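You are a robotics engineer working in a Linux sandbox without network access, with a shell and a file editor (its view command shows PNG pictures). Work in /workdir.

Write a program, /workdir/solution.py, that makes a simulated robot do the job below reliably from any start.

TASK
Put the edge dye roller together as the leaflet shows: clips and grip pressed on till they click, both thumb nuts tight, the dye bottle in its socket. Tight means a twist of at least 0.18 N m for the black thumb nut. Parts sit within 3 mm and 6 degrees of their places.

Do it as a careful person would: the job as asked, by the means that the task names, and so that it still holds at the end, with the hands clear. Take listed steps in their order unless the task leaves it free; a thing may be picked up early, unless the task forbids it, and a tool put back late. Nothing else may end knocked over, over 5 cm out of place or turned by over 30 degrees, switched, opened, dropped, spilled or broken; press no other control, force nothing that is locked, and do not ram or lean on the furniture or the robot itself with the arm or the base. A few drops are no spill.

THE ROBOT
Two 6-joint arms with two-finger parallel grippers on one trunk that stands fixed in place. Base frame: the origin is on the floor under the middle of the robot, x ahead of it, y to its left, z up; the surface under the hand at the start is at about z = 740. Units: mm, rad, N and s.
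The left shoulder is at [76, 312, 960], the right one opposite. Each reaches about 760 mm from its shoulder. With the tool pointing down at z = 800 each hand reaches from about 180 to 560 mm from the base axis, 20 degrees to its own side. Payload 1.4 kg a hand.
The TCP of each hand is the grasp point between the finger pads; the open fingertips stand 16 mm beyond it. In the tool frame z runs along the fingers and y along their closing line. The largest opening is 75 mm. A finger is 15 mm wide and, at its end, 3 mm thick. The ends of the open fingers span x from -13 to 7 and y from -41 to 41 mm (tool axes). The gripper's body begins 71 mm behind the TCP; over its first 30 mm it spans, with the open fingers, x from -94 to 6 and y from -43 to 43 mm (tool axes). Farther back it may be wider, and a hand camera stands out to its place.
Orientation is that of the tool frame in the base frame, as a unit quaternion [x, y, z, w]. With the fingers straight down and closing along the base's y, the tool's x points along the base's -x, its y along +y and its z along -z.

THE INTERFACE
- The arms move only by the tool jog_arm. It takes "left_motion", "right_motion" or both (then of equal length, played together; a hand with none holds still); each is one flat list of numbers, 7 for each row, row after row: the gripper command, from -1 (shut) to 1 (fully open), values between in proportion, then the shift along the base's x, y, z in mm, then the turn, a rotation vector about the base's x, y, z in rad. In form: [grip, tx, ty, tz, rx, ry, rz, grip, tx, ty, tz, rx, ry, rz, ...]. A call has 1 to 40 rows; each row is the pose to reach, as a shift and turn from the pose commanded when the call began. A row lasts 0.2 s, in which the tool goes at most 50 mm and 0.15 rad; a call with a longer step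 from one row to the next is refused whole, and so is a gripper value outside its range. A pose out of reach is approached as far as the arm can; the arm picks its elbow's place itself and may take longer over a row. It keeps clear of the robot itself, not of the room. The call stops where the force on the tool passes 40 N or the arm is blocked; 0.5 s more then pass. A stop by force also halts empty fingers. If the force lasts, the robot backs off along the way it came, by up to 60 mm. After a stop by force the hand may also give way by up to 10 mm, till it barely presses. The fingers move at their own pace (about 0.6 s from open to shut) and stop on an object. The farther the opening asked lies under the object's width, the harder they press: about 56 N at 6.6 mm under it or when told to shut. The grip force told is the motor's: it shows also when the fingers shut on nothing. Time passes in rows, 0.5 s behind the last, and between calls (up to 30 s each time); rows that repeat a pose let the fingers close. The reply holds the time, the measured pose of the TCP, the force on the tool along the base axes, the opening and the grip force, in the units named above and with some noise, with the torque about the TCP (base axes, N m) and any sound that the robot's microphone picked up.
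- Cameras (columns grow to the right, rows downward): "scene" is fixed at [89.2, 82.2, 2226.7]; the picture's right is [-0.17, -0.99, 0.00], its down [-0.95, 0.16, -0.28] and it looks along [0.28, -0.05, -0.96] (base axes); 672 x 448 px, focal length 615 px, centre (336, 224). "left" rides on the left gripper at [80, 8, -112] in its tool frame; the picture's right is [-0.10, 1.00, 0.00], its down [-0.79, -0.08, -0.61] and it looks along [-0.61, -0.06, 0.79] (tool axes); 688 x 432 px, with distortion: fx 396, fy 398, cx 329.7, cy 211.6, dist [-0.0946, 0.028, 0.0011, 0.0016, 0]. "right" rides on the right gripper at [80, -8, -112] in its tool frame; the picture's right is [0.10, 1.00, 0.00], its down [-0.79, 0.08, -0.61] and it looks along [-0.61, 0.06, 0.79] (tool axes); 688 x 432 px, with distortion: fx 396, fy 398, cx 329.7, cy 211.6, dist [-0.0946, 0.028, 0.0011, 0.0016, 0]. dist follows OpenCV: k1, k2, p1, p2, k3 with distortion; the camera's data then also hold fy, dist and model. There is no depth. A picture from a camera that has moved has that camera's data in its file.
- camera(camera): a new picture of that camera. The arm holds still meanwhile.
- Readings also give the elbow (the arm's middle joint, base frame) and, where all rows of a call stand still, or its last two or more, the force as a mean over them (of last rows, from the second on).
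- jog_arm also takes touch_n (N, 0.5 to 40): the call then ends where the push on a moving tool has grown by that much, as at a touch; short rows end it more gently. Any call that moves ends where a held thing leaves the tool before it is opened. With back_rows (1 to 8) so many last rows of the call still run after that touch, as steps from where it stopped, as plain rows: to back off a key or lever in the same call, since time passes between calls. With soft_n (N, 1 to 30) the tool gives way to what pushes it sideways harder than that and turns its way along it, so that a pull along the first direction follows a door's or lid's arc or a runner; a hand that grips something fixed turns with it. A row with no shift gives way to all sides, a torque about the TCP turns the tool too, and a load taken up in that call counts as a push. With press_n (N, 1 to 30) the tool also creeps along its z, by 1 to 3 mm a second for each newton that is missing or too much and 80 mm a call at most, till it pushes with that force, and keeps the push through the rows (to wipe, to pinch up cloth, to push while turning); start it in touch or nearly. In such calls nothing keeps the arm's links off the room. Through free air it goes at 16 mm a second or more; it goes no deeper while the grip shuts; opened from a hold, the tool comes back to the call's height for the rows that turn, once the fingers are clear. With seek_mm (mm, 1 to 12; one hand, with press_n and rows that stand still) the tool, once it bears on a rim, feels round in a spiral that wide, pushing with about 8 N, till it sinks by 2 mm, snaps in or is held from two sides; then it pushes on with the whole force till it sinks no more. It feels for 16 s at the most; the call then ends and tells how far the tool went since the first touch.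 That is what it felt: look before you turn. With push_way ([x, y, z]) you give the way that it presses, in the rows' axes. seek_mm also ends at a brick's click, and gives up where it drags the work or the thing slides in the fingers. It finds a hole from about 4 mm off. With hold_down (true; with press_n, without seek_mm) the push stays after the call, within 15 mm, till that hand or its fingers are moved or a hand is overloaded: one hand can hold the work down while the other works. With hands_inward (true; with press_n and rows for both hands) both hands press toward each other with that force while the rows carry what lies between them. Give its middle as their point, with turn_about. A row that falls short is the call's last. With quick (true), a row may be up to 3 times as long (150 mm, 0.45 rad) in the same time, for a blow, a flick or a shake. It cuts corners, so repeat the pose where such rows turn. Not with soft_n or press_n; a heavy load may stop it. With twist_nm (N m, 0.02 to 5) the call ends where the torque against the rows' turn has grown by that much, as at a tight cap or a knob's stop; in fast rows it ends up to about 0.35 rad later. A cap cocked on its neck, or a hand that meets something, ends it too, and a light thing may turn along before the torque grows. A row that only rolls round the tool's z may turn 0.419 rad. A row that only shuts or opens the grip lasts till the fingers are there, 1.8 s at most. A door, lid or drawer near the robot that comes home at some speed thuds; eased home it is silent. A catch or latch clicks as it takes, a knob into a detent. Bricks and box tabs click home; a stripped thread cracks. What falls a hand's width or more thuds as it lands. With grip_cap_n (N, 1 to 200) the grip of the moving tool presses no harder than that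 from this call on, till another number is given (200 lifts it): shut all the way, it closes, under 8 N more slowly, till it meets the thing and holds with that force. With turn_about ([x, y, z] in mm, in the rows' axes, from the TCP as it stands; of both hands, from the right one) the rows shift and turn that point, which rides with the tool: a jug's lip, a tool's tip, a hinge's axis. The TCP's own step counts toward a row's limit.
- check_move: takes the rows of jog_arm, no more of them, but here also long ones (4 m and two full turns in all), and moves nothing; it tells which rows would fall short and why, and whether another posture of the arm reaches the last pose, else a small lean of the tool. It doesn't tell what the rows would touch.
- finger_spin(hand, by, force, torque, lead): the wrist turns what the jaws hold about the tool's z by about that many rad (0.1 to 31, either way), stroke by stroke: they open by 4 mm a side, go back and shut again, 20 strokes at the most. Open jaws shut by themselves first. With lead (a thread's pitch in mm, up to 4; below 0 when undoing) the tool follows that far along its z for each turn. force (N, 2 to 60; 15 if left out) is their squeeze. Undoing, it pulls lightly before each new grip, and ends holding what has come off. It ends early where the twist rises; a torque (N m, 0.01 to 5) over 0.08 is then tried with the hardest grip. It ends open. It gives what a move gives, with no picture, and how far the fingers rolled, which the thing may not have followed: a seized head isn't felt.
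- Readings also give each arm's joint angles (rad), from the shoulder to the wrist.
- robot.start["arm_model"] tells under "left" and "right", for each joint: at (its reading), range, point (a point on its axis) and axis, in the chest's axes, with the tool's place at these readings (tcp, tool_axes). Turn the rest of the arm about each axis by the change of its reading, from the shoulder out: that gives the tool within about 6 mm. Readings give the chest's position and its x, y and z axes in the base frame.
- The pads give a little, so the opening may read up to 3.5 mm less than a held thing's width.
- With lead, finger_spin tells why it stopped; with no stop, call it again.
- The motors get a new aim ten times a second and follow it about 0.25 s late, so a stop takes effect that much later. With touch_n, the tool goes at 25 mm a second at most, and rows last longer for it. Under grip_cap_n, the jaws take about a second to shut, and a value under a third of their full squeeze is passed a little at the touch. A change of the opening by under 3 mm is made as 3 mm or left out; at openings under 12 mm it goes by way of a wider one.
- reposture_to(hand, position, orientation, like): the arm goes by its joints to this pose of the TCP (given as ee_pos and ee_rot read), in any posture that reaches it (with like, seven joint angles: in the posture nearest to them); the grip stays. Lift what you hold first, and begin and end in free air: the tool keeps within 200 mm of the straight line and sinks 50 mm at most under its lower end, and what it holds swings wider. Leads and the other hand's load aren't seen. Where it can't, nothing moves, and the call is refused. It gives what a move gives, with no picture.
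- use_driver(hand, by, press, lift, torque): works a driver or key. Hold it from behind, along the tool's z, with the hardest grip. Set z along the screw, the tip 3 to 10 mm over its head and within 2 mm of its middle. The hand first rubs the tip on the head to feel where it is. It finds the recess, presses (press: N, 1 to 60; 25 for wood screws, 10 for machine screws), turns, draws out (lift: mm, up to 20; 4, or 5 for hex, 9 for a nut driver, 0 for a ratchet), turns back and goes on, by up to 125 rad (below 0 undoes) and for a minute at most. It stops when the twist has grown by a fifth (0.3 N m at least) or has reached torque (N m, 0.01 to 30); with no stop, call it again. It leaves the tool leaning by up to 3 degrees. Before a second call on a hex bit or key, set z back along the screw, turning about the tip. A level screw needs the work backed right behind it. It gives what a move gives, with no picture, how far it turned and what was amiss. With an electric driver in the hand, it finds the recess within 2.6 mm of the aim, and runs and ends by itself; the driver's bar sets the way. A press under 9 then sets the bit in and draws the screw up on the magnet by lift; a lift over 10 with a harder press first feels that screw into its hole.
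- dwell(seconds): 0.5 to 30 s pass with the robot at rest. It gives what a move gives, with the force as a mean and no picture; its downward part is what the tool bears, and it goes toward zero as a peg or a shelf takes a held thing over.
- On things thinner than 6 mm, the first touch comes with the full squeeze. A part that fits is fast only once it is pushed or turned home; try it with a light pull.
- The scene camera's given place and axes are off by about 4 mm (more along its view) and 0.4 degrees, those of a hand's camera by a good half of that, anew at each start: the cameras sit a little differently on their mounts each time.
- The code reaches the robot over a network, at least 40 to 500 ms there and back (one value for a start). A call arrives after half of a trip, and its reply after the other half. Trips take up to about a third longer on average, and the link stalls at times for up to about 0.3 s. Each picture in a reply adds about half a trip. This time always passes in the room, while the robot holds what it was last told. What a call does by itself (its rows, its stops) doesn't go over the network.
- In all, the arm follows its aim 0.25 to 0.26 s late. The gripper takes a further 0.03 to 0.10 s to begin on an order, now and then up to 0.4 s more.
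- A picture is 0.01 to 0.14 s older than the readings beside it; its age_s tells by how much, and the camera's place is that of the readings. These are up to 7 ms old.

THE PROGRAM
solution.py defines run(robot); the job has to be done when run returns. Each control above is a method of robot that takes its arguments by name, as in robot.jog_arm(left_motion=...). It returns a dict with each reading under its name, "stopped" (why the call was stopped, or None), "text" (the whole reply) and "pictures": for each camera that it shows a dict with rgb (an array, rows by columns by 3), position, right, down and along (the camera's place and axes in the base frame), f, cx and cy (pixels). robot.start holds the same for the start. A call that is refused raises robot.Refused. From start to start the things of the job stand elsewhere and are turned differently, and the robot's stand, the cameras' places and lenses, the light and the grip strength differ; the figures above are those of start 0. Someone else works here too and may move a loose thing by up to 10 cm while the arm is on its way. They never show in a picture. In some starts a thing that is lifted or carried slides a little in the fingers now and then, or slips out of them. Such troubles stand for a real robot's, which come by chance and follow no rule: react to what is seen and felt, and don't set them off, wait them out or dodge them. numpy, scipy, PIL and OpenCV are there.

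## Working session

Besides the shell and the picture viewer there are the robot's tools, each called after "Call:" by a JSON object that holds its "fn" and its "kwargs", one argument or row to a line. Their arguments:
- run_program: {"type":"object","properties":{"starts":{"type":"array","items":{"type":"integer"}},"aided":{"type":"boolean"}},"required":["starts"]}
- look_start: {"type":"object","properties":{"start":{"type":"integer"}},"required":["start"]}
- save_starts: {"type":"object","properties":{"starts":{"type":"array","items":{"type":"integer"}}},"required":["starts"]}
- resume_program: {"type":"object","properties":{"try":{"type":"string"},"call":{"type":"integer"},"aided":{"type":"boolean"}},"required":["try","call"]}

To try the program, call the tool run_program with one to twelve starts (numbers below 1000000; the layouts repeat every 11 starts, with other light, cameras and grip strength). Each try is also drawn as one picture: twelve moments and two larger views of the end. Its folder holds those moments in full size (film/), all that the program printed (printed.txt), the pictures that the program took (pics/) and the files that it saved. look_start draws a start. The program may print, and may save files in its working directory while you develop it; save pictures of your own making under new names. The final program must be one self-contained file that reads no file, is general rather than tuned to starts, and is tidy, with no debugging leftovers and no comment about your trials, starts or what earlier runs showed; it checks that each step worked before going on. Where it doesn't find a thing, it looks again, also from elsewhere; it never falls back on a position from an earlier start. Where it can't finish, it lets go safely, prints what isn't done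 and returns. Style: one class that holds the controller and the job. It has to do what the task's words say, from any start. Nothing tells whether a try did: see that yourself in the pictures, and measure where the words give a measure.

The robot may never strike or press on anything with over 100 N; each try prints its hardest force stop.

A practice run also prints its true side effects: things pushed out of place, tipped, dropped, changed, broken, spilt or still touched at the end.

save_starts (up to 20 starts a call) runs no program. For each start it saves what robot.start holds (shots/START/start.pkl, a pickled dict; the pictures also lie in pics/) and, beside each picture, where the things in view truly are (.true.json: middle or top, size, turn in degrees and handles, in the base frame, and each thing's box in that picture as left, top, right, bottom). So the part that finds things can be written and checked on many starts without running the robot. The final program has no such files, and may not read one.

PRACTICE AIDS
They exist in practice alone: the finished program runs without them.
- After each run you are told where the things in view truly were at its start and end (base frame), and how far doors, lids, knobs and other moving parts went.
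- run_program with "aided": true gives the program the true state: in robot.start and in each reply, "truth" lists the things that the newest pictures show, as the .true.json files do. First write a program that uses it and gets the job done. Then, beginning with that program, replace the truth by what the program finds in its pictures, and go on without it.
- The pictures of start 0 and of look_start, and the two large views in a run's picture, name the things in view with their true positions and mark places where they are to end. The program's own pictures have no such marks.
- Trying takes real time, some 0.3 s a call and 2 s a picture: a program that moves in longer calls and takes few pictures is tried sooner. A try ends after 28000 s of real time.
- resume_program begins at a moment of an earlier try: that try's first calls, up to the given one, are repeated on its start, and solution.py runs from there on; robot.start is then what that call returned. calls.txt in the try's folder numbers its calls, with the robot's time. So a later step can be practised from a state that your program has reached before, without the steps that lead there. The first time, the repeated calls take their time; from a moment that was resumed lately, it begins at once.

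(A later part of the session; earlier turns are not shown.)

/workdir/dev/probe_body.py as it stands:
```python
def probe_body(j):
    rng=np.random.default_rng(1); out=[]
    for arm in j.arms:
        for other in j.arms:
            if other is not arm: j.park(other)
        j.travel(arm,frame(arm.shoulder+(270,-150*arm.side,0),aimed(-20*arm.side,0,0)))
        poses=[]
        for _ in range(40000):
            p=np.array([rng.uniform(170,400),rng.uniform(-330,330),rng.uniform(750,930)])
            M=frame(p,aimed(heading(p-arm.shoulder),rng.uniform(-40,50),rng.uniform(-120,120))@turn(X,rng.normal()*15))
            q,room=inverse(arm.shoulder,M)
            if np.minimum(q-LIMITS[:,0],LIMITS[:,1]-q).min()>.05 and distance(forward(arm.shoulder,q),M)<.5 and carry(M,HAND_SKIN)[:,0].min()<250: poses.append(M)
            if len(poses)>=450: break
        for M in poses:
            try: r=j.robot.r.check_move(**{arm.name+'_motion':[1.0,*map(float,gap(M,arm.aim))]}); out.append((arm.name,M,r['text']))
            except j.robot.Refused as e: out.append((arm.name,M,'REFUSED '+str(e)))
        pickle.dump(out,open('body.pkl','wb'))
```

```bash
cd /workdir; cat src/c_arm.py; cat dev/wrap.py; cat solution.py
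```

```text
# ---------------------------------------------------------------- the arm and its hand

DOWN = np.diag([-1.0, 1.0, -1.0])
UPPER_ARM, FOREARM, WRIST_LINK, ELBOW_BEND, SHOULDER_OUT = 264.0, 252.24, 74.0, 0.2402, 20.0
WRIST_TO_TCP = np.array([44.0, 0.0, 166.3])
LIMITS = np.array([(-1.6, 1.6), (-0.6, 1.9), (0.42, 2.8), (-1.5, 1.5), (-1.5, 1.5), (-2.03, 2.03)])
STIFFNESS = np.array([80.0, 80.0, 80.0, 10.0, 10.0, 10.0])
DRAG = np.array([3.5, -8.0, 8.0, 6.0, -5.0, 5.0]) * 1e-3
FLAW_DOUBT = np.square(np.r_[[rad(1.9)] * 6, [rad(2.4)] * 4, [2.2] * 3, [rad(0.7)] * 3, [1.9 / 300] * 9,
                             [1.0] * 3, [rad(0.2)] * 3])
FLAWS = len(FLAW_DOUBT)
TRUNK_FRONT = 200.0
WIDEST = 75.0
FINGERTIP = 16.0
LEAN_STEP = 7.5


def forward(shoulder, q):
    a, b, t = q[1], q[1] + q[2] - ELBOW_BEND, q[1] + q[2] + q[3]
    out = SHOULDER_OUT + UPPER_ARM * np.sin(a) + FOREARM * np.sin(b) + WRIST_LINK * np.sin(t)
    up = UPPER_ARM * np.cos(a) + FOREARM * np.cos(b) + WRIST_LINK * np.cos(t)
    R = rot(Z * q[0]) @ rot(Y * (t - np.pi)) @ rot(X * q[4]) @ rot(Z * q[5]) @ DOWN
    return frame(shoulder + (out * np.cos(q[0]), out * np.sin(q[0]), up) + R @ WRIST_TO_TCP, R)


def inverse(shoulder, poses):
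    """Joint angles for tool poses, and the room left to the nearest limit (negative: out of reach)."""
    R = poses[..., :3, :3]
    wrist = poses[..., :3, 3] - R @ WRIST_TO_TCP - shoulder
    az = np.arctan2(wrist[..., 1], wrist[..., 0])
    c, s = np.cos(az), np.sin(az)
    across = c[..., None] * R[..., 1, :] - s[..., None] * R[..., 0, :]
    t = np.pi + np.arctan2(-c * R[..., 0, 2] - s * R[..., 1, 2], -R[..., 2, 2])
    out = np.hypot(wrist[..., 0], wrist[..., 1]) - SHOULDER_OUT - WRIST_LINK * np.sin(t)
    up = wrist[..., 2] - WRIST_LINK * np.cos(t)
    stretch = (out ** 2 + up ** 2 - UPPER_ARM ** 2 - FOREARM ** 2) / (2 * UPPER_ARM * FOREARM)
    bend = np.arccos(np.clip(stretch, -1, np.cos(LIMITS[2, 0] - ELBOW_BEND)))
    a = np.arctan2(out, up) - np.arctan2(FOREARM * np.sin(bend), UPPER_ARM + FOREARM * np.cos(bend))
    q = np.stack([az, a, bend + ELBOW_BEND, t - a - bend - ELBOW_BEND, np.arcsin(np.clip(across[..., 2], -1, 1)),
                  np.arctan2(-across[..., 0], across[..., 1])], -1)
    room = np.minimum(q - LIMITS[:, 0], LIMITS[:, 1] - q)
    room[..., 2] = np.minimum(LIMITS[2, 1] - q[..., 2], (np.cos(LIMITS[2, 0] - ELBOW_BEND) - stretch) * 2)
    camera = poses[..., 0, 3] + R[..., 0, :] @ (80.0, 0.0, -112.0)
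    nearest = np.minimum(camera, wrist[..., 0] + shoulder[0] + 20)
    height = np.minimum(poses[..., 2, 3] + R[..., 2, :] @ (80.0, 0.0, -112.0), wrist[..., 2] + shoulder[2])
    return q, np.minimum(room.min(-1), np.maximum(nearest - TRUNK_FRONT, height - 1020) / 150)


def jacobian(shoulder, q):
    here = forward(shoulder, q)
    outward, across = np.array([np.cos(q[0]), np.sin(q[0]), 0]), np.array([-np.sin(q[0]), np.cos(q[0]), 0])
    a, b, t = q[1], q[1] + q[2] - ELBOW_BEND, q[1] + q[2] + q[3]
    links = [SHOULDER_OUT * outward] + [size * (np.sin(lean) * outward + np.cos(lean) * Z)
                                        for size, lean in ((UPPER_ARM, a), (FOREARM, b), (WRIST_LINK, t))]
    pivots = shoulder + np.cumsum([np.zeros(3), *links, np.zeros(3)], axis=0)
    axes = np.array([Z, across, across, across, np.sin(t) * Z - np.cos(t) * outward, -here[:3, 2]])
    return np.r_[np.cross(axes, here[:3, 3] - pivots).T, axes.T]


def joint_flaws(shoulder, pose):
    J = jacobian(shoulder, inverse(shoulder, pose)[0])
    return np.c_[J, J[:, 1:5] * J[2, 1:5] / 1000]


@cache
def mid_flaws(*shoulder):
    middle = np.add(shoulder, (340, -50 * np.sign(shoulder[1]), -110))
    return middle, joint_flaws(np.array(shoulder), frame(middle, aimed(0, 10, 0))) * np.repeat((1, 0), 3)[:, None]


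def flaw_basis(shoulder, pose):
    """How the true tool pose departs from the read one: by the joints' offsets and sag, by a shift and turn of the
    whole arm, by a warp of its space, and by what is left over here and now."""
    middle, there = mid_flaws(*shoulder)
    warp = np.kron(pose[:3, 3] - middle, np.eye(6, 3))
    return np.c_[joint_flaws(shoulder, pose) - there, np.eye(6), warp, np.eye(6)]


def within_reach(shoulder, pose):
    """The pose, moved level toward or away from the shoulder as far as it takes to reach it."""
    outward = unit((pose[:3, 3] - shoulder) * (1, 1, 0))
    tries = np.array([shifted(pose, outward * s * side) for s in range(0, 120, 4) for side in SIDES])
    return tries[np.argmax(np.minimum(inverse(shoulder, tries)[1], 0.02))]


def eased(length, pace):
    """Fractions of a move, one a row, that speed up to pace mm a row and slow down again."""
    for count in range(1, 200):
        steps = np.minimum(np.minimum(np.arange(count) + 1, count - np.arange(count)) * pace / 3, pace)
        if steps.sum() >= length:
            break
    return np.cumsum(steps) / steps.sum()


def line_to(start, end, pace):
    return [nudged(start, gap(end, start) * s) for s in eased(distance(start, end), pace)]


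def aimed(azimuth, pitch, roll):
    return turn(Z, azimuth) @ turn(Y, -pitch) @ turn(Z, roll) @ DOWN


def finger_shape(side):
    """The part of a finger that the hand's camera sees, with its pad in the plane y = 0."""
    knee = [(7.05, 0.06, -11), (7.05, 7.54, -11), (-29.5, 0.9, -11), (-29.5, 2.9, -11)]
    tip = [(x, y, 16.1) for x in (-5.4, 6.9) for y in (0.06, 2.84)]
    root = [(7.5, 0.06, -50), (7.5, 23.4, -50), (-40.2, 0.9, -30), (-40.2, 2.9, -30)]
    form = shape(hull(np.array(tip + knee) * (1, side, 1), 'black', 1.5),
                 hull(np.array(knee + root) * (1, side, 1), 'black', 3))
    x, z = form.rows[:, 0, 0], form.rows[:, 0, 2]
    seen = (z > -45) & ((z > -27) | (x > 0))
    form.rows, form.tones = form.rows[seen], form.tones[seen]
    return form


FINGERS = {side: finger_shape(side) for side in SIDES}
KNUCKLES = {side: shape(hull(np.array([(x, y, z) for x, z in ((8, -46), (8, -75), (-100, -75), (-100, -40), (-60, -30),
                                                              (-40, -22)) for y in (-0.5, 25 if z < -39 else 6)])
                             * (1, side, 1), 'black', edges=False)) for side in SIDES}
PALM = shape(box((-100, 10), (-64, 64), (-100, -60), 'black', edges=False))


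def hand_items(tool, opening):
    """The hand as placed shapes that can hide things from its camera."""
    return [(PALM, tool)] + [(forms[side], tool @ frame((0, side * opening / 2, 0)))
                             for side in SIDES for forms in (FINGERS, KNUCKLES)]


def along_line(corners, step):
    corners = np.array(corners, float)
    return np.concatenate([np.linspace(a, b, int(norm(b - a) / step) + 2) for a, b in zip(corners, corners[1:])])


def lattice(low, high, step):
    axes = [np.linspace(a, b, int((b - a) / step + 0.999) + 1) for a, b in zip(low, high)]
    return np.stack(np.meshgrid(*axes), -1).reshape(-1, 3)


FINGER_SKIN = np.concatenate([
    along_line([(7, 0, -20), (7, 0, 16), (-5.4, 0, 16), (-30, 0, -10)], 3.5),
    along_line([(7, 7.5, -11), (7, 2.9, 16), (-5.4, 2.9, 16), (-30, 5, -10)], 3.5),
    along_line([(7, 7.5, -11), (8, 24, -52), (9, 24, -70)], 6), along_line([(7, 0, -20), (9, 0, -60)], 8),
    along_line([(-30, 2, -10), (-48, 3, -23), (-68, 4, -33), (-102, 5, -41), (-102, 24, -56), (8, 24, -52)], 7),
    along_line([(-30, 7, -11), (-50, 20, -42)], 7), along_line([(-12, 6, -4), (-20, 21, -45)], 7)])
HAND_SKIN = np.concatenate([
    lattice((-100, -48, -62), (12, 48, -62), 20), lattice((12, -48, -95), (12, 48, -75), 20),
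    lattice((-100, -48, -95), (-100, 48, -95), 20), along_line([(-10, 0, -114), (70, 0, -114)], 9),
    lattice((66, -24, -138), (106, 24, -100), 14), lattice((-90, -45, -215), (0, 45, -125), 45)])


def skin(opening):
    """Points on the hand's outside, in the tool frame."""
    return np.concatenate([(FINGER_SKIN + Y * opening / 2) * (1, side, 1) for side in SIDES] + [HAND_SKIN])


def on_pad(points):
    """Whether points, given in the tool frame, lie within a pad's outline."""
    x, z = points[..., 0], points[..., 2]
    return (x < 6.5) & (z < 15.5) & (z > -14) & (x > z - 20.5)


def grasp(sort, p, pose):
    """A tool pose in a part's frame, with the middle of the pads' hold and a cost for how weak that is."""
    face = lattice(*p.face, 1.5)
    held = face[on_pad(carry(inv(pose), face))]
    extent = np.sqrt(held.var(axis=0).sum()) if len(held) > 3 else 0.0
    points = carry(pose, np.r_[skin(p.width + 3), skin(p.width + 10)])
    points = points[norm(points - sort.middle, axis=1) < sort.radius + 2]
    free = extent > 1.7 and not any((depth_in(solid, points) > -1.2).any() for solid in sort.form.solids)
    return Record(pose=pose, pinch=p, spot=held.mean(axis=0) if len(held) else p.point,
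                  cost=p.cost + (3.5 / extent) ** 2 if free else np.inf)


def grasps_of(sort):
    """All grasps of a part; those that follow each other differ by one step of lean about the closing line."""
    if sort.grasps is None:
        sort.grasps = []
        for p, depth, flip, lean in product(sort.pinches, (1, 3, 5.5, 8.5, 12.5), SIDES, np.arange(0, 360, LEAN_STEP)):
            z = turn(p.axis, lean) @ -Z
            R = np.array([np.cross(p.axis * flip, z), p.axis * flip, z]).T
            sort.grasps.append(grasp(sort, p, frame(p.point - R @ (0.5, 0, FINGERTIP - depth), R)))
    return sort.grasps


# ---------------------------------------------------------------- free space
# What stands on the table is kept as a map of heights, one cell a square millimetre.

MAP_CORNER, MAP_SIZE = np.array([130, -840]), (800, 1680)
MARGINS = (1, 2, 4, 8)


def height_maps(items):
    """The heights of placed shapes, grown by each of MARGINS."""
    tops = np.full(MAP_SIZE, TABLE, np.float32)
    for form, pose in items:
        for solid in form.solids:
            corners = carry(pose, solid.corners)[:, :2] - MAP_CORNER
            (x0, y0), (x1, y1) = (np.clip(np.round(c), 0, MAP_SIZE).astype(int)
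                                  for c in (corners.min(axis=0), corners.max(axis=0) + 1))
            normals = solid.planes[:, :3] @ pose[:3, :3].T
            offsets = solid.planes[:, 3] - normals @ pose[:3, 3]
            x, y = np.arange(x0, x1)[:, None] + MAP_CORNER[0], np.arange(y0, y1) + MAP_CORNER[1]
            top, bottom = np.full((2, x1 - x0, y1 - y0), np.inf) * np.reshape((1, -1), (2, 1, 1))
            for n, d in zip(normals, offsets):
                z = -(n[0] * x + n[1] * y + d) / (n[2] if abs(n[2]) > 1e-4 else 1e-4)
                top, bottom = (top, np.maximum(bottom, z)) if n[2] < -1e-4 else (np.minimum(top, z), bottom)
            tops[x0:x1, y0:y1] = np.maximum(tops[x0:x1, y0:y1], np.where(top > bottom, top, 0))
    return [cv2.dilate(tops, cv2.getStructuringElement(cv2.MORPH_ELLIPSE, (2 * m + 1,) * 2)) + m for m in MARGINS]


def height_at(heights, points):
    cells = np.clip(np.round(points[..., :2] - MAP_CORNER), 0, np.subtract(MAP_SIZE, 1)).astype(np.int32)
    return heights[cells[..., 0], cells[..., 1]]


def clearance(maps, poses, points):
    """For each pose the widest of MARGINS that the points, riding with it, keep from everything; else 0."""
    room = np.zeros(len(poses))
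    for first in range(0, len(poses), 500):
        left = np.arange(first, min(first + 500, len(poses)))
        block = poses[left].astype(np.float32)
        placed = points.astype(np.float32) @ block[:, :3, :3].transpose(0, 2, 1) + block[:, None, :3, 3]
        for margin, heights in zip(MARGINS, maps):
            free = (placed[..., 2] >= height_at(heights, placed)).all(axis=1)
            left, placed = left[free], placed[free]
            room[left] = margin
    return room
"""dev wrapper: logging, snapshots, resume"""
exec(open('/workdir/dev/env.py').read())
import io,copy,traceback
KINDS={k.name:k for k in FIXTURES+STEPS}
class P(pickle.Pickler):
    def persistent_id(s,o):
        if isinstance(o,Record) and hasattr(o,'spins') and KINDS.get(o.name) is o: return o.name
class U(pickle.Unpickler):
    def persistent_load(s,n): return KINDS[n]
def dumps(o):
    b=io.BytesIO(); P(b).dump(o); return b.getvalue()
def loads(b): return U(io.BytesIO(b)).load()
class Spy:
    def __init__(s,r,n=0): s.r=r; s.n=n; s.start=r.start; s.Refused=r.Refused; s.clock=r.start.get('clock',0); s.truth=r.start.get('truth'); s.job=None
    def __getattr__(s,name):
        def f(**k):
            if s.job is not None: s.job.snapshot()
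            s.n+=1; r=getattr(s.r,name)(**k); s.clock=r.get('clock',s.clock); s.truth=r.get('truth',s.truth)
            if name=='camera' and s.job is not None:
                p=r['pictures'][k['camera']]; pickle.dump((dict(p,rgb=cv2.imencode('.png',p['rgb'],[cv2.IMWRITE_PNG_COMPRESSION,1])[1]),k['camera']),open(f'st/p{s.n}.pkl','wb'))
            if name!='camera':
                x=[l for l in r['text'].split('\n') if l and not l.startswith(('left_','right_','chest','clock','left joints','right joints','stops so far'))]
                if x: s.job.log('   !!',' / '.join(x)[:330])
                pickle.dump((s.n,name,k,{a:b for a,b in r.items() if a not in('pictures','truth')}),s.job.mvf); s.job.mvf.flush()
            return r
        return f
SKIP=('robot','logf','mvf','overview','reply','t0')
def fmt(v,d=1): return '('+' '.join(f'{x:.{d}f}' for x in np.ravel(v))+')'
def tw(t): return fmt(t[:3])+fmt(np.degrees(t[3:]))
def pf(M): return fmt(M[:3,3])+fmt(Rotation.from_matrix(M[:3,:3]).as_euler('ZYX',degrees=True))
class Dev(Job):
    def __init__(s,robot,state=None,n=0):
        s.logf=open('log.txt','w'); s.mvf=open('mv.pkl','wb'); os.makedirs('st',exist_ok=True); s.t0=time.process_time(); s.line=[]
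        spy=Spy(robot,n)
        if state is None: Job.__init__(s,spy)
        else:
            s.__dict__.update(loads(open(state,'rb').read())); s.robot=spy; s.overview=None; s.line=[]
        spy.job=s
    def log(s,*a):
        s.flush(); print(f'[{s.robot.n} {s.robot.clock:.0f}s]',*a,file=s.logf,flush=True)
    def flush(s):
        if s.line: l=s.line; s.line=[]; print('      ',' '.join(l),file=s.logf,flush=True)
    def snapshot(s):
        open(f'st/{s.robot.n}.pkl','wb').write(dumps({k:v for k,v in s.__dict__.items() if k not in SKIP}))
    def snap(s,arm):
        v=Job.snap(s,arm); s.flush(); s.line=[f'pic{s.robot.n} {arm.name[0]}']; return v
    def measure(s,view,thing,*k):
        def rel(): return inv(s.tool(view.arm))@s.pose_of(thing)
        a=rel(); r=Job.measure(s,view,thing,*k); d=in_axes(s.tool(view.arm))@gap(rel(),a)
        s.line.append(f'{thing.sort.name[:7]}:{r:.2f}{fmt(d[:3])}{np.degrees(norm(d[3:])):.1f}' if r is not None else f'{thing.sort.name}:-'); return r
    def recognise(s,view,sort,spot,reach,*k):
        f=Job.recognise(s,view,sort,spot,reach,*k)
        s.log('recognise',sort.name,fmt(spot,0),reach,*((f'{f.score:.2f}',pf(f.fit.pose),'askew'*int(f.own_doubt[2,2]>1)) if f else ())); return f
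    def find(s,sort,near=()):
        t=Job.find(s,sort,near); s.log('FOUND',sort.name,pf(t.pose)); return t
    def note(s,what,thing,seat,*x):
        a=thing.arm; s.log(what,thing.sort.name,seat,tw(s.off_seat(thing,seat)),*[round(v,1) if isinstance(v,float) else v for v in x],*(('F',fmt(a.force),'lag',fmt(s.tool(a)[:3,3]-s.planned(a)[:3,3])) if a else ()))
    def pick(s,thing,move):
        T=thing.pose@move.spin@move.grasp.pose; G=move.goal@move.grasp.pose
        s.log('PICK',thing.sort.name,pf(thing.pose),move.arm.name,'seat',move.seat,f'cost {move.cost:.1f} w {move.grasp.pinch.width} z',fmt(T[:3,2],2),'x',fmt(T[:3,0],2),'-> z',fmt(G[:3,2],2),'x',fmt(G[:3,0],2)); Job.pick(s,thing,move)
        s.log('held',f'open {move.arm.opening}','vs plan',tw(gap(thing.pose@move.grasp.pose,np.eye(4))))
    def lose(s,thing,why):
        s.log('LOST',thing.sort.name,why); Job.lose(s,thing,why)
    def go(s,fn,limit=2400):
        lib.watchdog(limit)
        try: fn()
        except BaseException: s.log(traceback.format_exc()); print(traceback.format_exc()[-700:])
        s.snapshot(); s.log('END cpu',round(time.process_time()-s.t0))
        for a in s.arms: s.log(a.name,'flaws',fmt(np.degrees(a.flaws[:6])))
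def restore(run,n):
    """the job as it was after call n of a run (offline)"""
    j=Job.__new__(Job); j.__dict__.update(loads(open(f'/workdir/runs/{run}/st/{n}.pkl','rb').read())); return j
def picture(run,k):
    d=f'/workdir/runs/{run}'
    if os.path.exists(f'{d}/st/p{k}.pkl'):
        p,h=pickle.load(open(f'{d}/st/p{k}.pkl','rb')); p['rgb']=cv2.imdecode(p['rgb'],1); return p,h
    calls=[int(l.split()[0]) for l in open(d+'/calls.txt') if 'camera' in l]
    f=[x for x in sorted(glob.glob(d+'/pics/*.json')) if '/000_' not in x and 'true' not in x][calls.index(k)]; p=json.load(open(f)); p={a:(np.array(b) if isinstance(b,list) else b) for a,b in p.items()}
    p['rgb']=cv2.imread(f[:-5]+'.png')[:,:,::-1].copy(); return p,f[:-5].split('_')[-1]
exec(open('/workdir/dev/wrap.py').read())
exec(open('/workdir/dev/probe_body.py').read())
def run(robot):
    j=Dev(robot); st=int(os.getcwd().split('start')[-1])
    def part(steps,need):
        for sort in FIXTURES+need:
            while len(j.known(sort))<max(1,len(sort.seats)): j.find(sort)
        for sort in steps:
            while j.loose(sort): j.install(sort)
    if st==11: j.go(lambda:probe_body(j),700)
    elif st in (4,3,5): j.go(lambda:part([PLATE,FENCE,NUT],(BOTTLE,NUT)),1000)
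    elif st in (7,9): j.go(lambda:part([NUT,BOTTLE],(BOTTLE,NUT)),1000)
    else: j.go(lambda:part([CHEEK,ROLLER,CLIP,GRIP],(BOTTLE,CLIP)),1000)
```

```bash
cd /workdir; cat src/d_see.py; sed -n 1,330p src/e_job.py
```

```text
# ---------------------------------------------------------------- finding and measuring shapes

WORK_AREA = np.array([(220.0, -700.0), (800.0, 700.0)])


def on_level(picture, camera, pixels, height):
    rays = sight(picture, camera, pixels)
    return camera[:3, 3] + rays * ((height - camera[2, 3]) / np.minimum(rays[:, 2], -0.02))[:, None]


def white_balance(picture, camera):
    """Gains that give the table top its usual colour."""
    spots = lattice((*WORK_AREA[0], TABLE), (*WORK_AREA[1], TABLE), 8)
    pixels, depth = project(picture, camera, spots)
    u, v = pixels[in_frame(picture, pixels, depth)].astype(int).T
    colours = picture['rgb'][v, u].astype(float)
    low, high = np.percentile(colours.min(axis=1), (72, 92))
    table = colours[(colours.min(axis=1) >= low) & (colours.min(axis=1) <= high)]
    return (TONES['table'] / table.mean(axis=0)).astype(np.float32)


def likeness(colours, tones):
    """How well colours pass for tones in some light, shade or gloss, from 0 to 1."""
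    tones = np.asarray(tones, np.float32)
    size = norm(tones, axis=-1)
    gloss = colours.min(axis=-1) - tones.min(axis=-1) * colours.max(axis=-1) / tones.max(axis=-1)
    colours = colours - np.clip(gloss, 0, 30)[..., None]
    along = (colours * tones).sum(-1) / size
    near = np.clip(along, 0.45 * size, 1.25 * size + 45)
    off = (colours * colours).sum(-1) - 2 * near * along + near * near
    return np.exp(-0.5 * off / (9 + 0.09 * near) ** 2)


def agreement(picture, line, where, strength, moved):
    """How well a picture bears out an outline, in edges and in colour, from 0 to 1."""
    fit = support(where, strength, moved, 1.0)[0]
    known = np.nan_to_num(norm(line.due, axis=1)) > 45
    inner = line.pixels + (moved[:, None] - 2.2) * line.normal
    colours = cv2.remap(picture['levels'], inner[None].astype(np.float32), None, cv2.INTER_LINEAR)[0]
    fit[known] *= 0.3 + 0.7 * likeness(colours[known], line.tones[known])
    weight = np.where(line.rim, 1.0, 0.35)
    return fit @ weight / (weight.sum() + 5)


def align(picture, camera, form, expected, spread, others, rng, seed=None):
    """Lays a shape on its edges, coarse to fine, given its expected pose and that pose's covariance.

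    seed: a pose that is about right in the picture. Gives the pose, the information gained and the agreement;
    None if the shape is out of sight."""
    root = np.linalg.cholesky(spread)
    pose, left_open = expected, spread
    if seed is not None:
        sight_line = carry(seed, form.middle) - camera[:3, 3]
        sideways = np.cross(np.eye(3), unit(sight_line)) @ lever(seed[:3, :3] @ form.middle)[:3]
        pose, left_open = seed, inv(inv(spread) + sideways.T @ sideways / (1 + form.radius / 40) ** 2)
    line = outline(picture, camera, form, pose, others + [(form, pose)])
    if len(line.points) < 12:
        return None
    J = np.c_[line.gain, np.cross(line.points - pose[:3, 3], line.gain)]
    span = np.clip(3 * np.percentile(np.sqrt((J @ left_open * J).sum(1)), 75), 4, 60)
    for _ in range(7):
        scale = min(1.0, 16 / span)
        shown = rescaled(picture, scale) if scale < 1 else picture
        line = outline(shown, camera, form, pose, others + [(form, pose)])
        if len(line.points) < 12:
            return None
        J = np.c_[line.gain, np.cross(line.points - pose[:3, 3], line.gain)]
        where, strength = edge_marks(shown, line, round(span * scale))
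        change, information = best_shift(J, where, strength, root, gap(expected, pose), span * scale, rng)
        pose, moved = nudged(pose, change), J @ change
        if span <= 5 and np.percentile(np.abs(moved), 90) < 1.2:
            break
        span = max(4, span / 3, min(span / 1.5, np.percentile(np.abs(moved), 90) / scale))
    return Record(pose=pose, information=information, agreement=agreement(shown, line, where, strength, moved))


def rescaled(picture, scale):
    levels = cv2.resize(picture['levels'], None, fx=scale, fy=scale,
                        interpolation=cv2.INTER_AREA if scale < 1 else cv2.INTER_CUBIC)
    return dict(picture, rgb=levels, levels=levels, f=picture['f'] * scale, fy=picture.get('fy', picture['f']) * scale,
                cx=(picture['cx'] + 0.5) * scale - 0.5, cy=(picture['cy'] + 0.5) * scale - 0.5)


def covered(picture, camera, items, grow):
    """A mask of the pixels that placed shapes cover."""
    mask = np.zeros(picture['rgb'].shape[:2], np.uint8)
    for form, pose in items:
        for solid in form.solids:
            pixels, depth = project(picture, camera, carry(pose, solid.corners))
            if (depth > 5).sum() >= 3:
                cv2.fillConvexPoly(mask, cv2.convexHull(pixels[depth > 5].round().astype(np.int32)), 1)
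    return cv2.dilate(mask, np.ones((2 * grow + 1,) * 2, np.uint8)) > 0


def edge_responses(picture, hidden, pad):
    """A function that gives, for a direction (0 to 11) and the tone on the inner side, where edges of that sort lie."""
    levels = cv2.GaussianBlur(picture['levels'], (0, 0), 0.7)
    gx, gy = (cv2.Sobel(levels, cv2.CV_32F, *order) / 8 for order in ((1, 0), (0, 1)))
    xx, xy, yy = (gx * gx).sum(2), (gx * gy).sum(2), (gy * gy).sum(2)
    floor = (1.5 + 0.02 * levels.mean(axis=2)) ** 2

    @cache
    def alike(tone):
        return likeness(levels, tone)

    def widened(edge):
        return cv2.GaussianBlur(cv2.dilate(edge, np.ones((3, 3), np.uint8)), (0, 0), 0.8)

    @cache
    def response(direction, tone, stands_out):
        c, s = np.cos(direction * np.pi / 6), np.sin(direction * np.pi / 6)
        edge = (np.float32(c * c - s * s) * (xx - yy) + np.float32(4 * c * s) * xy) / (xx + yy + floor)
        inner, outer = (np.roll(alike(tone), (round(k * s), round(k * c)), (0, 1)) if tone else 1 for k in (2, -2))
        if stands_out:
            edge = widened((0.25 + 0.75 * np.maximum(edge, 0)) * (0.05 + 0.95 * inner) * (1 - 0.85 * outer))
        else:
            edge = widened(np.maximum(edge, 0) * (0.05 + 0.95 * inner)) * (1 - widened(np.maximum(-edge, 0)))
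        return np.pad(np.where(hidden, np.float32(0.12), edge), pad, constant_values=0.12)

    return response


def scan(picture, camera, sort, turns, low, high, floor, hiding):
    """Slides a part's outlines over the stretch of table from low to high; gives (score, pose), best first.

    turns: the orientations to try; floor: the height it would rest on; hiding: placed shapes in front of it."""
    centre = np.r_[(low + high) / 2, floor]
    away = norm(centre - camera[:3, 3])
    scale = float(np.clip((14 + sort.radius / 5) * away / (sort.radius * picture['f']), 0.15, 2.2))
    small, pad = rescaled(picture, scale), 200
    response = edge_responses(small, covered(small, camera, hiding, 2), pad)
    size = np.array(small['rgb'].shape[1::-1])
    tiles = np.ceil((high - low) / (0.3 * away)).astype(int)
    half = np.r_[(high - low) / tiles / 2, 0]
    found = []
    for index in np.ndindex(*tiles):
        place = np.r_[low, floor] + half * (2 * np.r_[index, 0] + 1)
        aloft = place + Z * sort.middle[2]
        window, depth = project(small, camera, aloft + half * [(a, b, 0) for a in SIDES for b in SIDES])
        (u0, v0), (u1, v1) = (np.clip(w, 0, size).astype(int) for w in (window.min(axis=0), window.max(axis=0) + 1))
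        if depth.min() < 60 or u1 - u0 < 3 or v1 - v0 < 3:
            continue
        for R in turns:
            pose = resting(sort, R, place)
            middle = carry(pose, sort.middle)
            line = outline(small, camera, sort.laden, pose, [(sort.laden, pose)], border=-pad)
            offsets = np.clip(np.round(line.pixels - project(small, camera, middle)[0]), -pad, pad).astype(int) + pad
            directions = np.round(np.arctan2(*line.normal.T[::-1]) * 6 / np.pi).astype(int) % 12
            known = np.nan_to_num(norm(line.due, axis=1)) > 45
            total, weights = np.zeros((v1 - v0, u1 - u0), np.float32), 1e-6
            for k in np.linspace(0, len(offsets) - 1, min(len(offsets), 40 + int(sort.radius / 2))).astype(int):
                tone = () if np.isnan(line.tones[k, 0]) else tuple(line.tones[k])
                edges = response(directions[k] % (12 if tone else 6), tone, known[k])
                weight = 1.0 if line.rim[k] else 0.4
                total += np.float32(weight) * edges[v0 + offsets[k, 1]:, u0 + offsets[k, 0]:][:v1 - v0, :u1 - u0]
                weights += weight
            for _ in range(2):
                v, u = np.unravel_index(total.argmax(), total.shape)
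                spot = on_level(small, camera, (u0 + u, v0 + v), middle[2])[0]
                found.append((total[v, u] / weights, shifted(pose, spot - middle)))
                cv2.circle(total, (int(u), int(v)), 10, 0, -1)
    return sorted(found, key=lambda f: -f[0])


def distinct(found, sort, count, apart, turned=np.inf):
    """The first few of scored poses that differ in place, or in the way their axes lie, from those before."""
    kept = []
    for score, pose in found:
        if len(kept) < count and all(
                norm(carry(pose, sort.middle) - carry(other, sort.middle)) > apart
                or norm(rotvec(nearest_spin(sort, pose, other)[:3, :3] @ other[:3, :3].T)) > rad(turned)
                for _, other in kept):
            kept.append((score, pose))
    return kept


def fitted_mount(picture, mount, opening, rng):
    """A hand camera's true pose on its tool, from where the open fingers show."""
    items = [(FINGERS[side], frame((0, side * opening / 2, 0))) for side in SIDES]
    fitted = mount
    for span in (24, 8, 5):
        lines = [outline(picture, fitted, *item, items) for item in items]
        J = np.concatenate([-np.c_[e.gain, np.cross(e.points - fitted[:3, 3], e.gain)][e.rim] for e in lines])
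        where, strength = (np.concatenate([marks[e.rim] for marks, e in zip(both, lines)])
                           for both in zip(*[edge_marks(picture, e, span) for e in lines]))
        root = np.sqrt(doubt(3, 3, 0.3, 0.3))
        fitted = nudged(fitted, best_shift(J, where, strength, root, gap(mount, fitted), span, rng)[0])
    return fitted


# ---------------------------------------------------------------- the job

CRUISE = TABLE + 125
SEEN, SURE = 0.4, 0.52
PICK_GAP, RELEASE_GAP = 6.0, 4.0


class Job:
    """Keeps an estimate of the arms and of everything on the table, and puts the roller together."""

    def __init__(self, robot):
        self.robot = robot
        self.rng = np.random.default_rng(0)
        self.things = []
        self.spread = np.diag(np.r_[FLAW_DOUBT, FLAW_DOUBT, np.zeros(6 * 20)])
        self.arms = [self.new_arm('left', 1, slice(0, FLAWS)), self.new_arm('right', -1, slice(FLAWS, 2 * FLAWS))]
        self.overview = None
        self.hints = {}

    def new_arm(self, name, side, slot):
        start = self.robot.start
        read = frame(start[name + '_ee_pos'], Rotation.from_quat(start[name + '_ee_rot']).as_matrix())
        picture = start['pictures'][name]
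        given = inv(read) @ given_camera(picture)
        gains = white_balance(picture, given_camera(picture))
        opening = start[name + '_gripper_width']
        return Record(name=name, side=side, slot=slot, shoulder=np.add(start['chest position'], (60, 300 * side, 0)),
                      read=read, aim=read, opening=opening, asked=WIDEST, force=ORIGIN, torque=ORIGIN,
                      flaws=np.zeros(FLAWS), given=given, gains=[gains], load=None, pinch=None, parked=False,
                      mount=fitted_mount(dict(picture, levels=picture['rgb'] * gains), given, opening, self.rng))

    # ------------------------------------------------------------ what is where
    # One Kalman filter holds the errors of both arms' readings and of every thing's pose.
    # The pose of a held thing is kept in the tool frame.

    def tool(self, arm):
        """Where the hand truly is."""
        return nudged(arm.read, flaw_basis(arm.shoulder, arm.read) @ arm.flaws)

    def pose_of(self, thing):
        return thing.pose if thing.arm is None else self.tool(thing.arm) @ thing.pose

    def known(self, sort):
        return [thing for thing in self.things if thing.sort is sort]

    def standing(self, *but):
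        """The things that no hand holds, as placed shapes."""
        return [(t.sort.form, t.pose) for t in self.things if t.arm is None and not any(t is b for b in but)]

    def add(self, sort, pose, own_doubt, on=None):
        first = min(set(range(2 * FLAWS, len(self.spread), 6)) - {t.slot.start for t in self.things})
        thing = Record(sort=sort, pose=pose, slot=slice(first, first + 6), arm=None, seat=None, agreement=0.0)
        self.things.append(thing)
        self.tie(thing, self.riding(pose, on), own_doubt)
        return thing

    def forget(self, thing):
        self.things = [t for t in self.things if t is not thing]
        self.tie(thing, self.riding(thing.pose, None), 0)

    def riding(self, pose, on):
        """How the error of a pose follows from the state, where it rides on a thing or an arm."""
        rows = np.zeros((6, len(self.spread)))
        if any(on is arm for arm in self.arms):
            rows[:, on.slot] = lever(pose[:3, 3] - self.tool(on)[:3, 3]) @ flaw_basis(on.shoulder, on.read)
        elif on is not None:
            rows[:, on.slot] = lever(pose[:3, 3] - on.pose[:3, 3])
        return rows

    def tie(self, thing, rows, own_doubt):
        shared = rows @ self.spread
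        self.spread[thing.slot], self.spread[:, thing.slot] = shared, shared.T
        self.spread[thing.slot, thing.slot] = shared @ rows.T + own_doubt

    def loosen(self, thing, more_doubt):
        self.spread[thing.slot, thing.slot] += more_doubt

    def relative(self, arm, thing):
        """How the error of a thing's pose, as the arm's camera would see it, follows from the state."""
        if thing.arm is arm:
            rows = self.riding(None, None)
            rows[:, thing.slot] = in_axes(self.tool(arm))
            return rows
        return self.riding(thing.pose, thing) - self.riding(thing.pose, arm)

    def fuse(self, view, thing, fit):
        rows = self.relative(view.arm, thing)
        prior = rows @ self.spread @ rows.T
        ray = unit(fit.pose[:3, 3] - self.camera_of(view.arm)[:3, 3])
        floor = doubt(0.15, 0.15, 12 / thing.sort.radius + 0.05, 12 / thing.sort.radius + 0.05)
        floor[:3, :3] += 0.5 ** 2 * np.outer(ray, ray)
        soften = inv(np.eye(6) + fit.information @ floor)
        pull = soften @ (inv(prior) + fit.information) @ gap(fit.pose, self.pose_of(thing))
        gain = self.spread @ rows.T @ inv(np.eye(6) + soften @ fit.information @ prior)
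        change = gain @ pull
        self.spread -= gain @ soften @ fit.information @ rows @ self.spread
        self.spread = (self.spread + self.spread.T) / 2
        for arm in self.arms:
            arm.flaws = arm.flaws + change[arm.slot]
        for each in self.things:
            twist, axis = change[each.slot], each.pose[:3, :3] @ each.sort.axis * each.sort.round
            each.pose = nudged(each.pose, np.r_[twist[:3], twist[3:] - axis * (axis @ twist[3:])])

    def absorb(self, reply):
        for arm in self.arms:
            read = frame(reply[arm.name + '_ee_pos'], Rotation.from_quat(reply[arm.name + '_ee_rot']).as_matrix())
            moved = distance(read, arm.read)
            keep = np.r_[np.ones(FLAWS - 6), [np.exp(-moved / 150 - min(moved / 15, 0.15))] * 6]
            arm.flaws = arm.flaws * keep
            self.spread[arm.slot] *= keep[:, None]
            self.spread[:, arm.slot] *= keep
            self.spread[arm.slot, arm.slot] += np.diag(FLAW_DOUBT * (1 - keep ** 2))
            arm.read, arm.opening = read, reply[arm.name + '_gripper_width']
            arm.force, arm.torque = (np.array(reply[arm.name + key]) for key in ('_wrist_force', '_ft_torque'))

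    # ------------------------------------------------------------ moving
    # Goals are true poses; arm.aim is the read pose at which the present command would leave an unloaded arm.

    def command_for(self, arm, goal, push=ORIGIN, sway=0.0):
        """The command that brings the hand to a true pose and makes it push there.

        sway: how far to lean on each joint besides, as a multiple of what its friction takes up."""
        read = nudged(goal, -flaw_basis(arm.shoulder, goal) @ arm.flaws)
        wrench = np.r_[push, ORIGIN]
        if arm.load:
            weight = Z * arm.load.sort.weight
            wrench += np.r_[weight, np.cross(goal[:3, :3] @ carry(arm.load.pose, arm.load.sort.middle), weight)]
        q = inverse(arm.shoulder, read)[0]
        give = jacobian(arm.shoulder, q).T @ wrench / 1000 / STIFFNESS + DRAG * sway
        return nudged(read, gap(forward(arm.shoulder, q + give), forward(arm.shoulder, q)))

    def send(self, arm, commands, **options):
        """Plays commands, one a row; tells whether the arm went all the way."""
        rows = []
        for command in commands:
            before = rows[-1] if rows else arm.aim
            count = int(distance(command, before) / 44) + 1
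            rows += [nudged(before, gap(command, before) * (k + 1) / count) for k in range(count)]
        arm.parked = False
        for first in range(0, len(rows), 40):
            motion = [float(v) for row in rows[first:first + 40]
                      for v in (2 * arm.asked / WIDEST - 1, *gap(row, arm.aim))]
            self.reply = self.robot.jog_arm(**{arm.name + '_motion': motion}, **options)
            self.absorb(self.reply)
            if self.reply['stopped'] or 'out of reach' in self.reply['text']:
                arm.aim = arm.read
                return False
            arm.aim = rows[:first + 40][-1]
        return True

    def planned(self, arm):
        """The true pose that the present command aims for."""
        here = self.tool(arm)
        return nudged(here, gap(arm.aim, self.command_for(arm, here)))

    def shaken(self, arm, goal, push=ORIGIN):
        """Commands that rock each joint through its friction, so that it stops near the goal."""
        return [self.command_for(arm, goal, push, sway) for sway in (1.8, -1.5, 1.2, -0.9, 0.6, 0)]

    def glide(self, arm, goal, pace=12):
        return self.send(arm, line_to(arm.aim, self.command_for(arm, goal), pace))

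    def creep(self, arm, goal, pace=2.0, sway=1.3, push=ORIGIN, **options):
        """Goes slowly and straight to a pose, rocking the joints so that their friction doesn't bend the way."""
        start, end = arm.aim, self.command_for(arm, goal, push)
        rock = gap(self.command_for(arm, goal, push, sway), end)
        count = min(max(2, int(distance(start, end) / pace) + 1), 36)
        return self.send(arm, [nudged(nudged(start, gap(end, start) * min(1, (k + 1) / count)),
                                      rock * (-1) ** k * min(1, (count + 2 - k) / 3)) for k in range(count + 3)],
                         **options)

    def settle(self, arm, goal, within=1.0, tries=4, pace=12):
        """Goes straight to a pose in free air, and corrects till it is there."""
        for attempt in range(tries):
            command = self.command_for(arm, goal)
            lead = line_to(arm.aim, command, pace) if distance(arm.aim, command) > 6 else []
            if not self.send(arm, lead + self.shaken(arm, goal)):
                return False
            off = gap(self.tool(arm), goal)
            arm.aim = nudged(arm.aim, off * (0.7 if norm(off[:3]) > 2.5 else 0.45))
            if norm(off * (1, 1, 0.5, 50, 50, 50)) < within:
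                break
        return True

    def bulk(self, arm):
        """Points on the hand and what it holds, in the tool frame."""
        if arm.load:
            return np.r_[skin(arm.opening), carry(arm.load.pose, arm.load.sort.form.rows[::3, 0])]
        return np.r_[skin(arm.opening), skin(arm.asked)]

    def raised(self, arm, pose):
        """The pose, lifted clear of what stands below it and brought within reach."""
        points = carry(pose, self.bulk(arm))
        lack = (height_at(self.maps()[-1], points) - points[:, 2]).max()
        return within_reach(arm.shoulder, shifted(pose, Z * max(lack, 0)))

    def travel(self, arm, goal):
        """Goes up as far as needed, across and down to a pose, with the other arm out of the way."""
        for other in self.arms:
            if other is not arm and not other.parked and not self.is_home(arm, goal):
                self.park(other)
        for _ in range(3):
            start = self.planned(arm)
            q0, q1 = inverse(arm.shoulder, np.array([start, goal]))[0]
            ends = [forward(arm.shoulder, q0 + (q1 - q0) * s) for s in np.linspace(0, 1, 9)]
            length = sum(map(distance, ends, ends[1:]))
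            across = np.array([forward(arm.shoulder, q0 + (q1 - q0) * s) for s in np.r_[0, eased(length, 38)]])
            points = self.bulk(arm) @ across[:, :3, :3].transpose(0, 2, 1) + across[:, None, :3, 3]
            ground = height_at(self.maps()[-1], points) + (14 if length > 60 else 0)
            if norm((goal - start)[:2, 3]) > 130:
                ground = np.maximum(ground, CRUISE)
            lack = (ground - points[..., 2]).max(axis=1)
            level = (across[:, 2, 3] + lack)[lack > 0].max(initial=0)
            across[:, 2, 3] = np.maximum(across[:, 2, 3], level)
            path = list(across[1:])
            if level > start[2, 3] + 1:
                path = line_to(start, across[0], 30) + path
            if level > goal[2, 3] + 1:
                path += line_to(across[-1], goal, 24)
            if self.send(arm, [self.command_for(arm, within_reach(arm.shoulder, pose)) for pose in path]):
                return
            self.glide(arm, within_reach(arm.shoulder, shifted(self.tool(arm), 40 * Z)))
        raise RuntimeError(f'the {arm.name} arm is blocked')

    def home(self, arm):
        return frame(arm.shoulder + (120, 330 * arm.side, 70), aimed(70 * arm.side, 15, 0))

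    def is_home(self, arm, pose):
        return distance(pose, self.home(arm)) < 1

    def park(self, arm):
        if not arm.parked:
            self.travel(arm, self.home(arm))
            arm.parked = True

    def maps(self, *but):
        return height_maps(self.standing(*but))

    def open_to(self, arm, opening, **options):
        arm.asked = float(np.clip(opening, 0, WIDEST))
        self.send(arm, [arm.aim], **options)

    # ------------------------------------------------------------ seeing

    def camera_of(self, arm):
        return self.tool(arm) @ arm.mount

    def snap(self, arm):
        picture = self.robot.camera(camera=arm.name)['pictures'][arm.name]
        arm.read = given_camera(picture) @ inv(arm.given)
        if len(arm.gains) < 7 and picture['along'][2] < -0.6:
            arm.gains.append(white_balance(picture, self.camera_of(arm)))
        return Record(arm=arm, picture=dict(picture, levels=picture['rgb'] * np.median(arm.gains, axis=0).astype('f')))

    def around(self, arm, but=None):
        """Everything but one thing that can show in the arm's camera, as placed shapes."""
        return hand_items(self.tool(arm), arm.opening) + [
            (t.sort.form, self.pose_of(t)) for t in self.things if t is not but]

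    def measure(self, view, thing, seed=None, form=None):
        """Corrects the estimate by a thing's edges; gives how well they agree, or None if it is out of sight."""
        rows = self.relative(view.arm, thing)
        fit = align(view.picture, self.camera_of(view.arm), form or thing.sort.form, self.pose_of(thing),
                    rows @ self.spread @ rows.T, self.around(view.arm, thing), self.rng, seed)
        thing.agreement = fit and fit.agreement
        if fit and fit.agreement > SEEN:
            self.fuse(view, thing, fit)
        return thing.agreement

    def look(self, arm, *wanted, but=None):
        """Takes a picture, and measures the wanted things after the largest others in it."""
        view = self.snap(arm)
        camera, marks = self.camera_of(arm), []
        for thing in self.things:
            if thing.arm is None and not any(thing is w for w in (but, *wanted)):
                pixels, depth = project(view.picture, camera, carry(thing.pose, thing.sort.form.corners))
                size = in_frame(view.picture, pixels, depth).mean() * thing.sort.radius / max(depth.mean(), 100)
                if size > 0.08 and depth.mean() < 420:
                    marks.append((size, thing))
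        for thing in [t for _, t in sorted(marks, key=lambda m: -m[0])[:3]] + list(wanted):
            self.measure(view, thing)
        return view

    def go_and_look(self, spot, *wanted, away=230, side=None):
        """Looks at a spot from a free place, in a new direction each time that side is another number."""
        best = []
        heights = self.maps()[-1]
        for arm in (arm for arm in self.arms if arm.load is None):
            azimuth, points = heading(spot - arm.shoulder), skin(WIDEST)
            for pitch in (-15, 0, 12, 24, 36):
                for roll in (-70, -35, 0, 35, 70):
                    R = aimed(azimuth, pitch, roll)
                    ray = R @ unit((-0.5, 0, 0.86))
                    for back in range(away, away + 160, 15):
                        pose = frame(spot - ray * back - R @ arm.mount[:3, 3], R)
                        placed = carry(pose, points)
                        if (placed[:, 2] > np.maximum(height_at(heights, placed) + 12, self.lowest_safe())).all():
                            room = inverse(arm.shoulder, pose)[1]
                            cost = (back / 60 + abs(ray[2] + 0.8) * 12 + abs(roll - 45 * (side or 0)) / 25
                                    + 1.5 * arm.parked + norm(spot - arm.shoulder) / 100)
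                            if room > 0.06:
                                best.append((cost, arm, pose))
                            break
        if not best:
            return None
        _, arm, pose = min(best, key=lambda b: b[0])
        arm.asked = WIDEST
        self.travel(arm, pose)
        return self.look(arm, *wanted)

    def lowest_safe(self):
        """How low a hand may go over ground that has not been looked at."""
        return TABLE + 55 if self.known(BOTTLE) and all(map(self.known, FIXTURES)) else CRUISE

    def floor_at(self, point):
        for thing in self.things:
            if thing.sort in FIXTURES:
                slab = thing.sort.form.solids[0].corners.max(axis=0)
                if (np.abs(carry(inv(thing.pose), point)[:2]) < slab[:2]).all():
                    return TABLE + slab[2]
        return TABLE

    def recognise(self, view, sort, spot, reach, hints=()):
        """The best fit of a part that is not known yet within reach of a spot, lying flat or else askew."""
        arm, fixture = view.arm, sort in FIXTURES
        camera, others = self.camera_of(arm), self.around(arm)
        hiding = hand_items(self.tool(arm), arm.opening) + self.standing(*[t for t in self.things if t.sort in FIXTURES])
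        found = scan(view.picture, camera, sort, stances(sort, 6 if fixture else 15), spot[:2] - reach,
```

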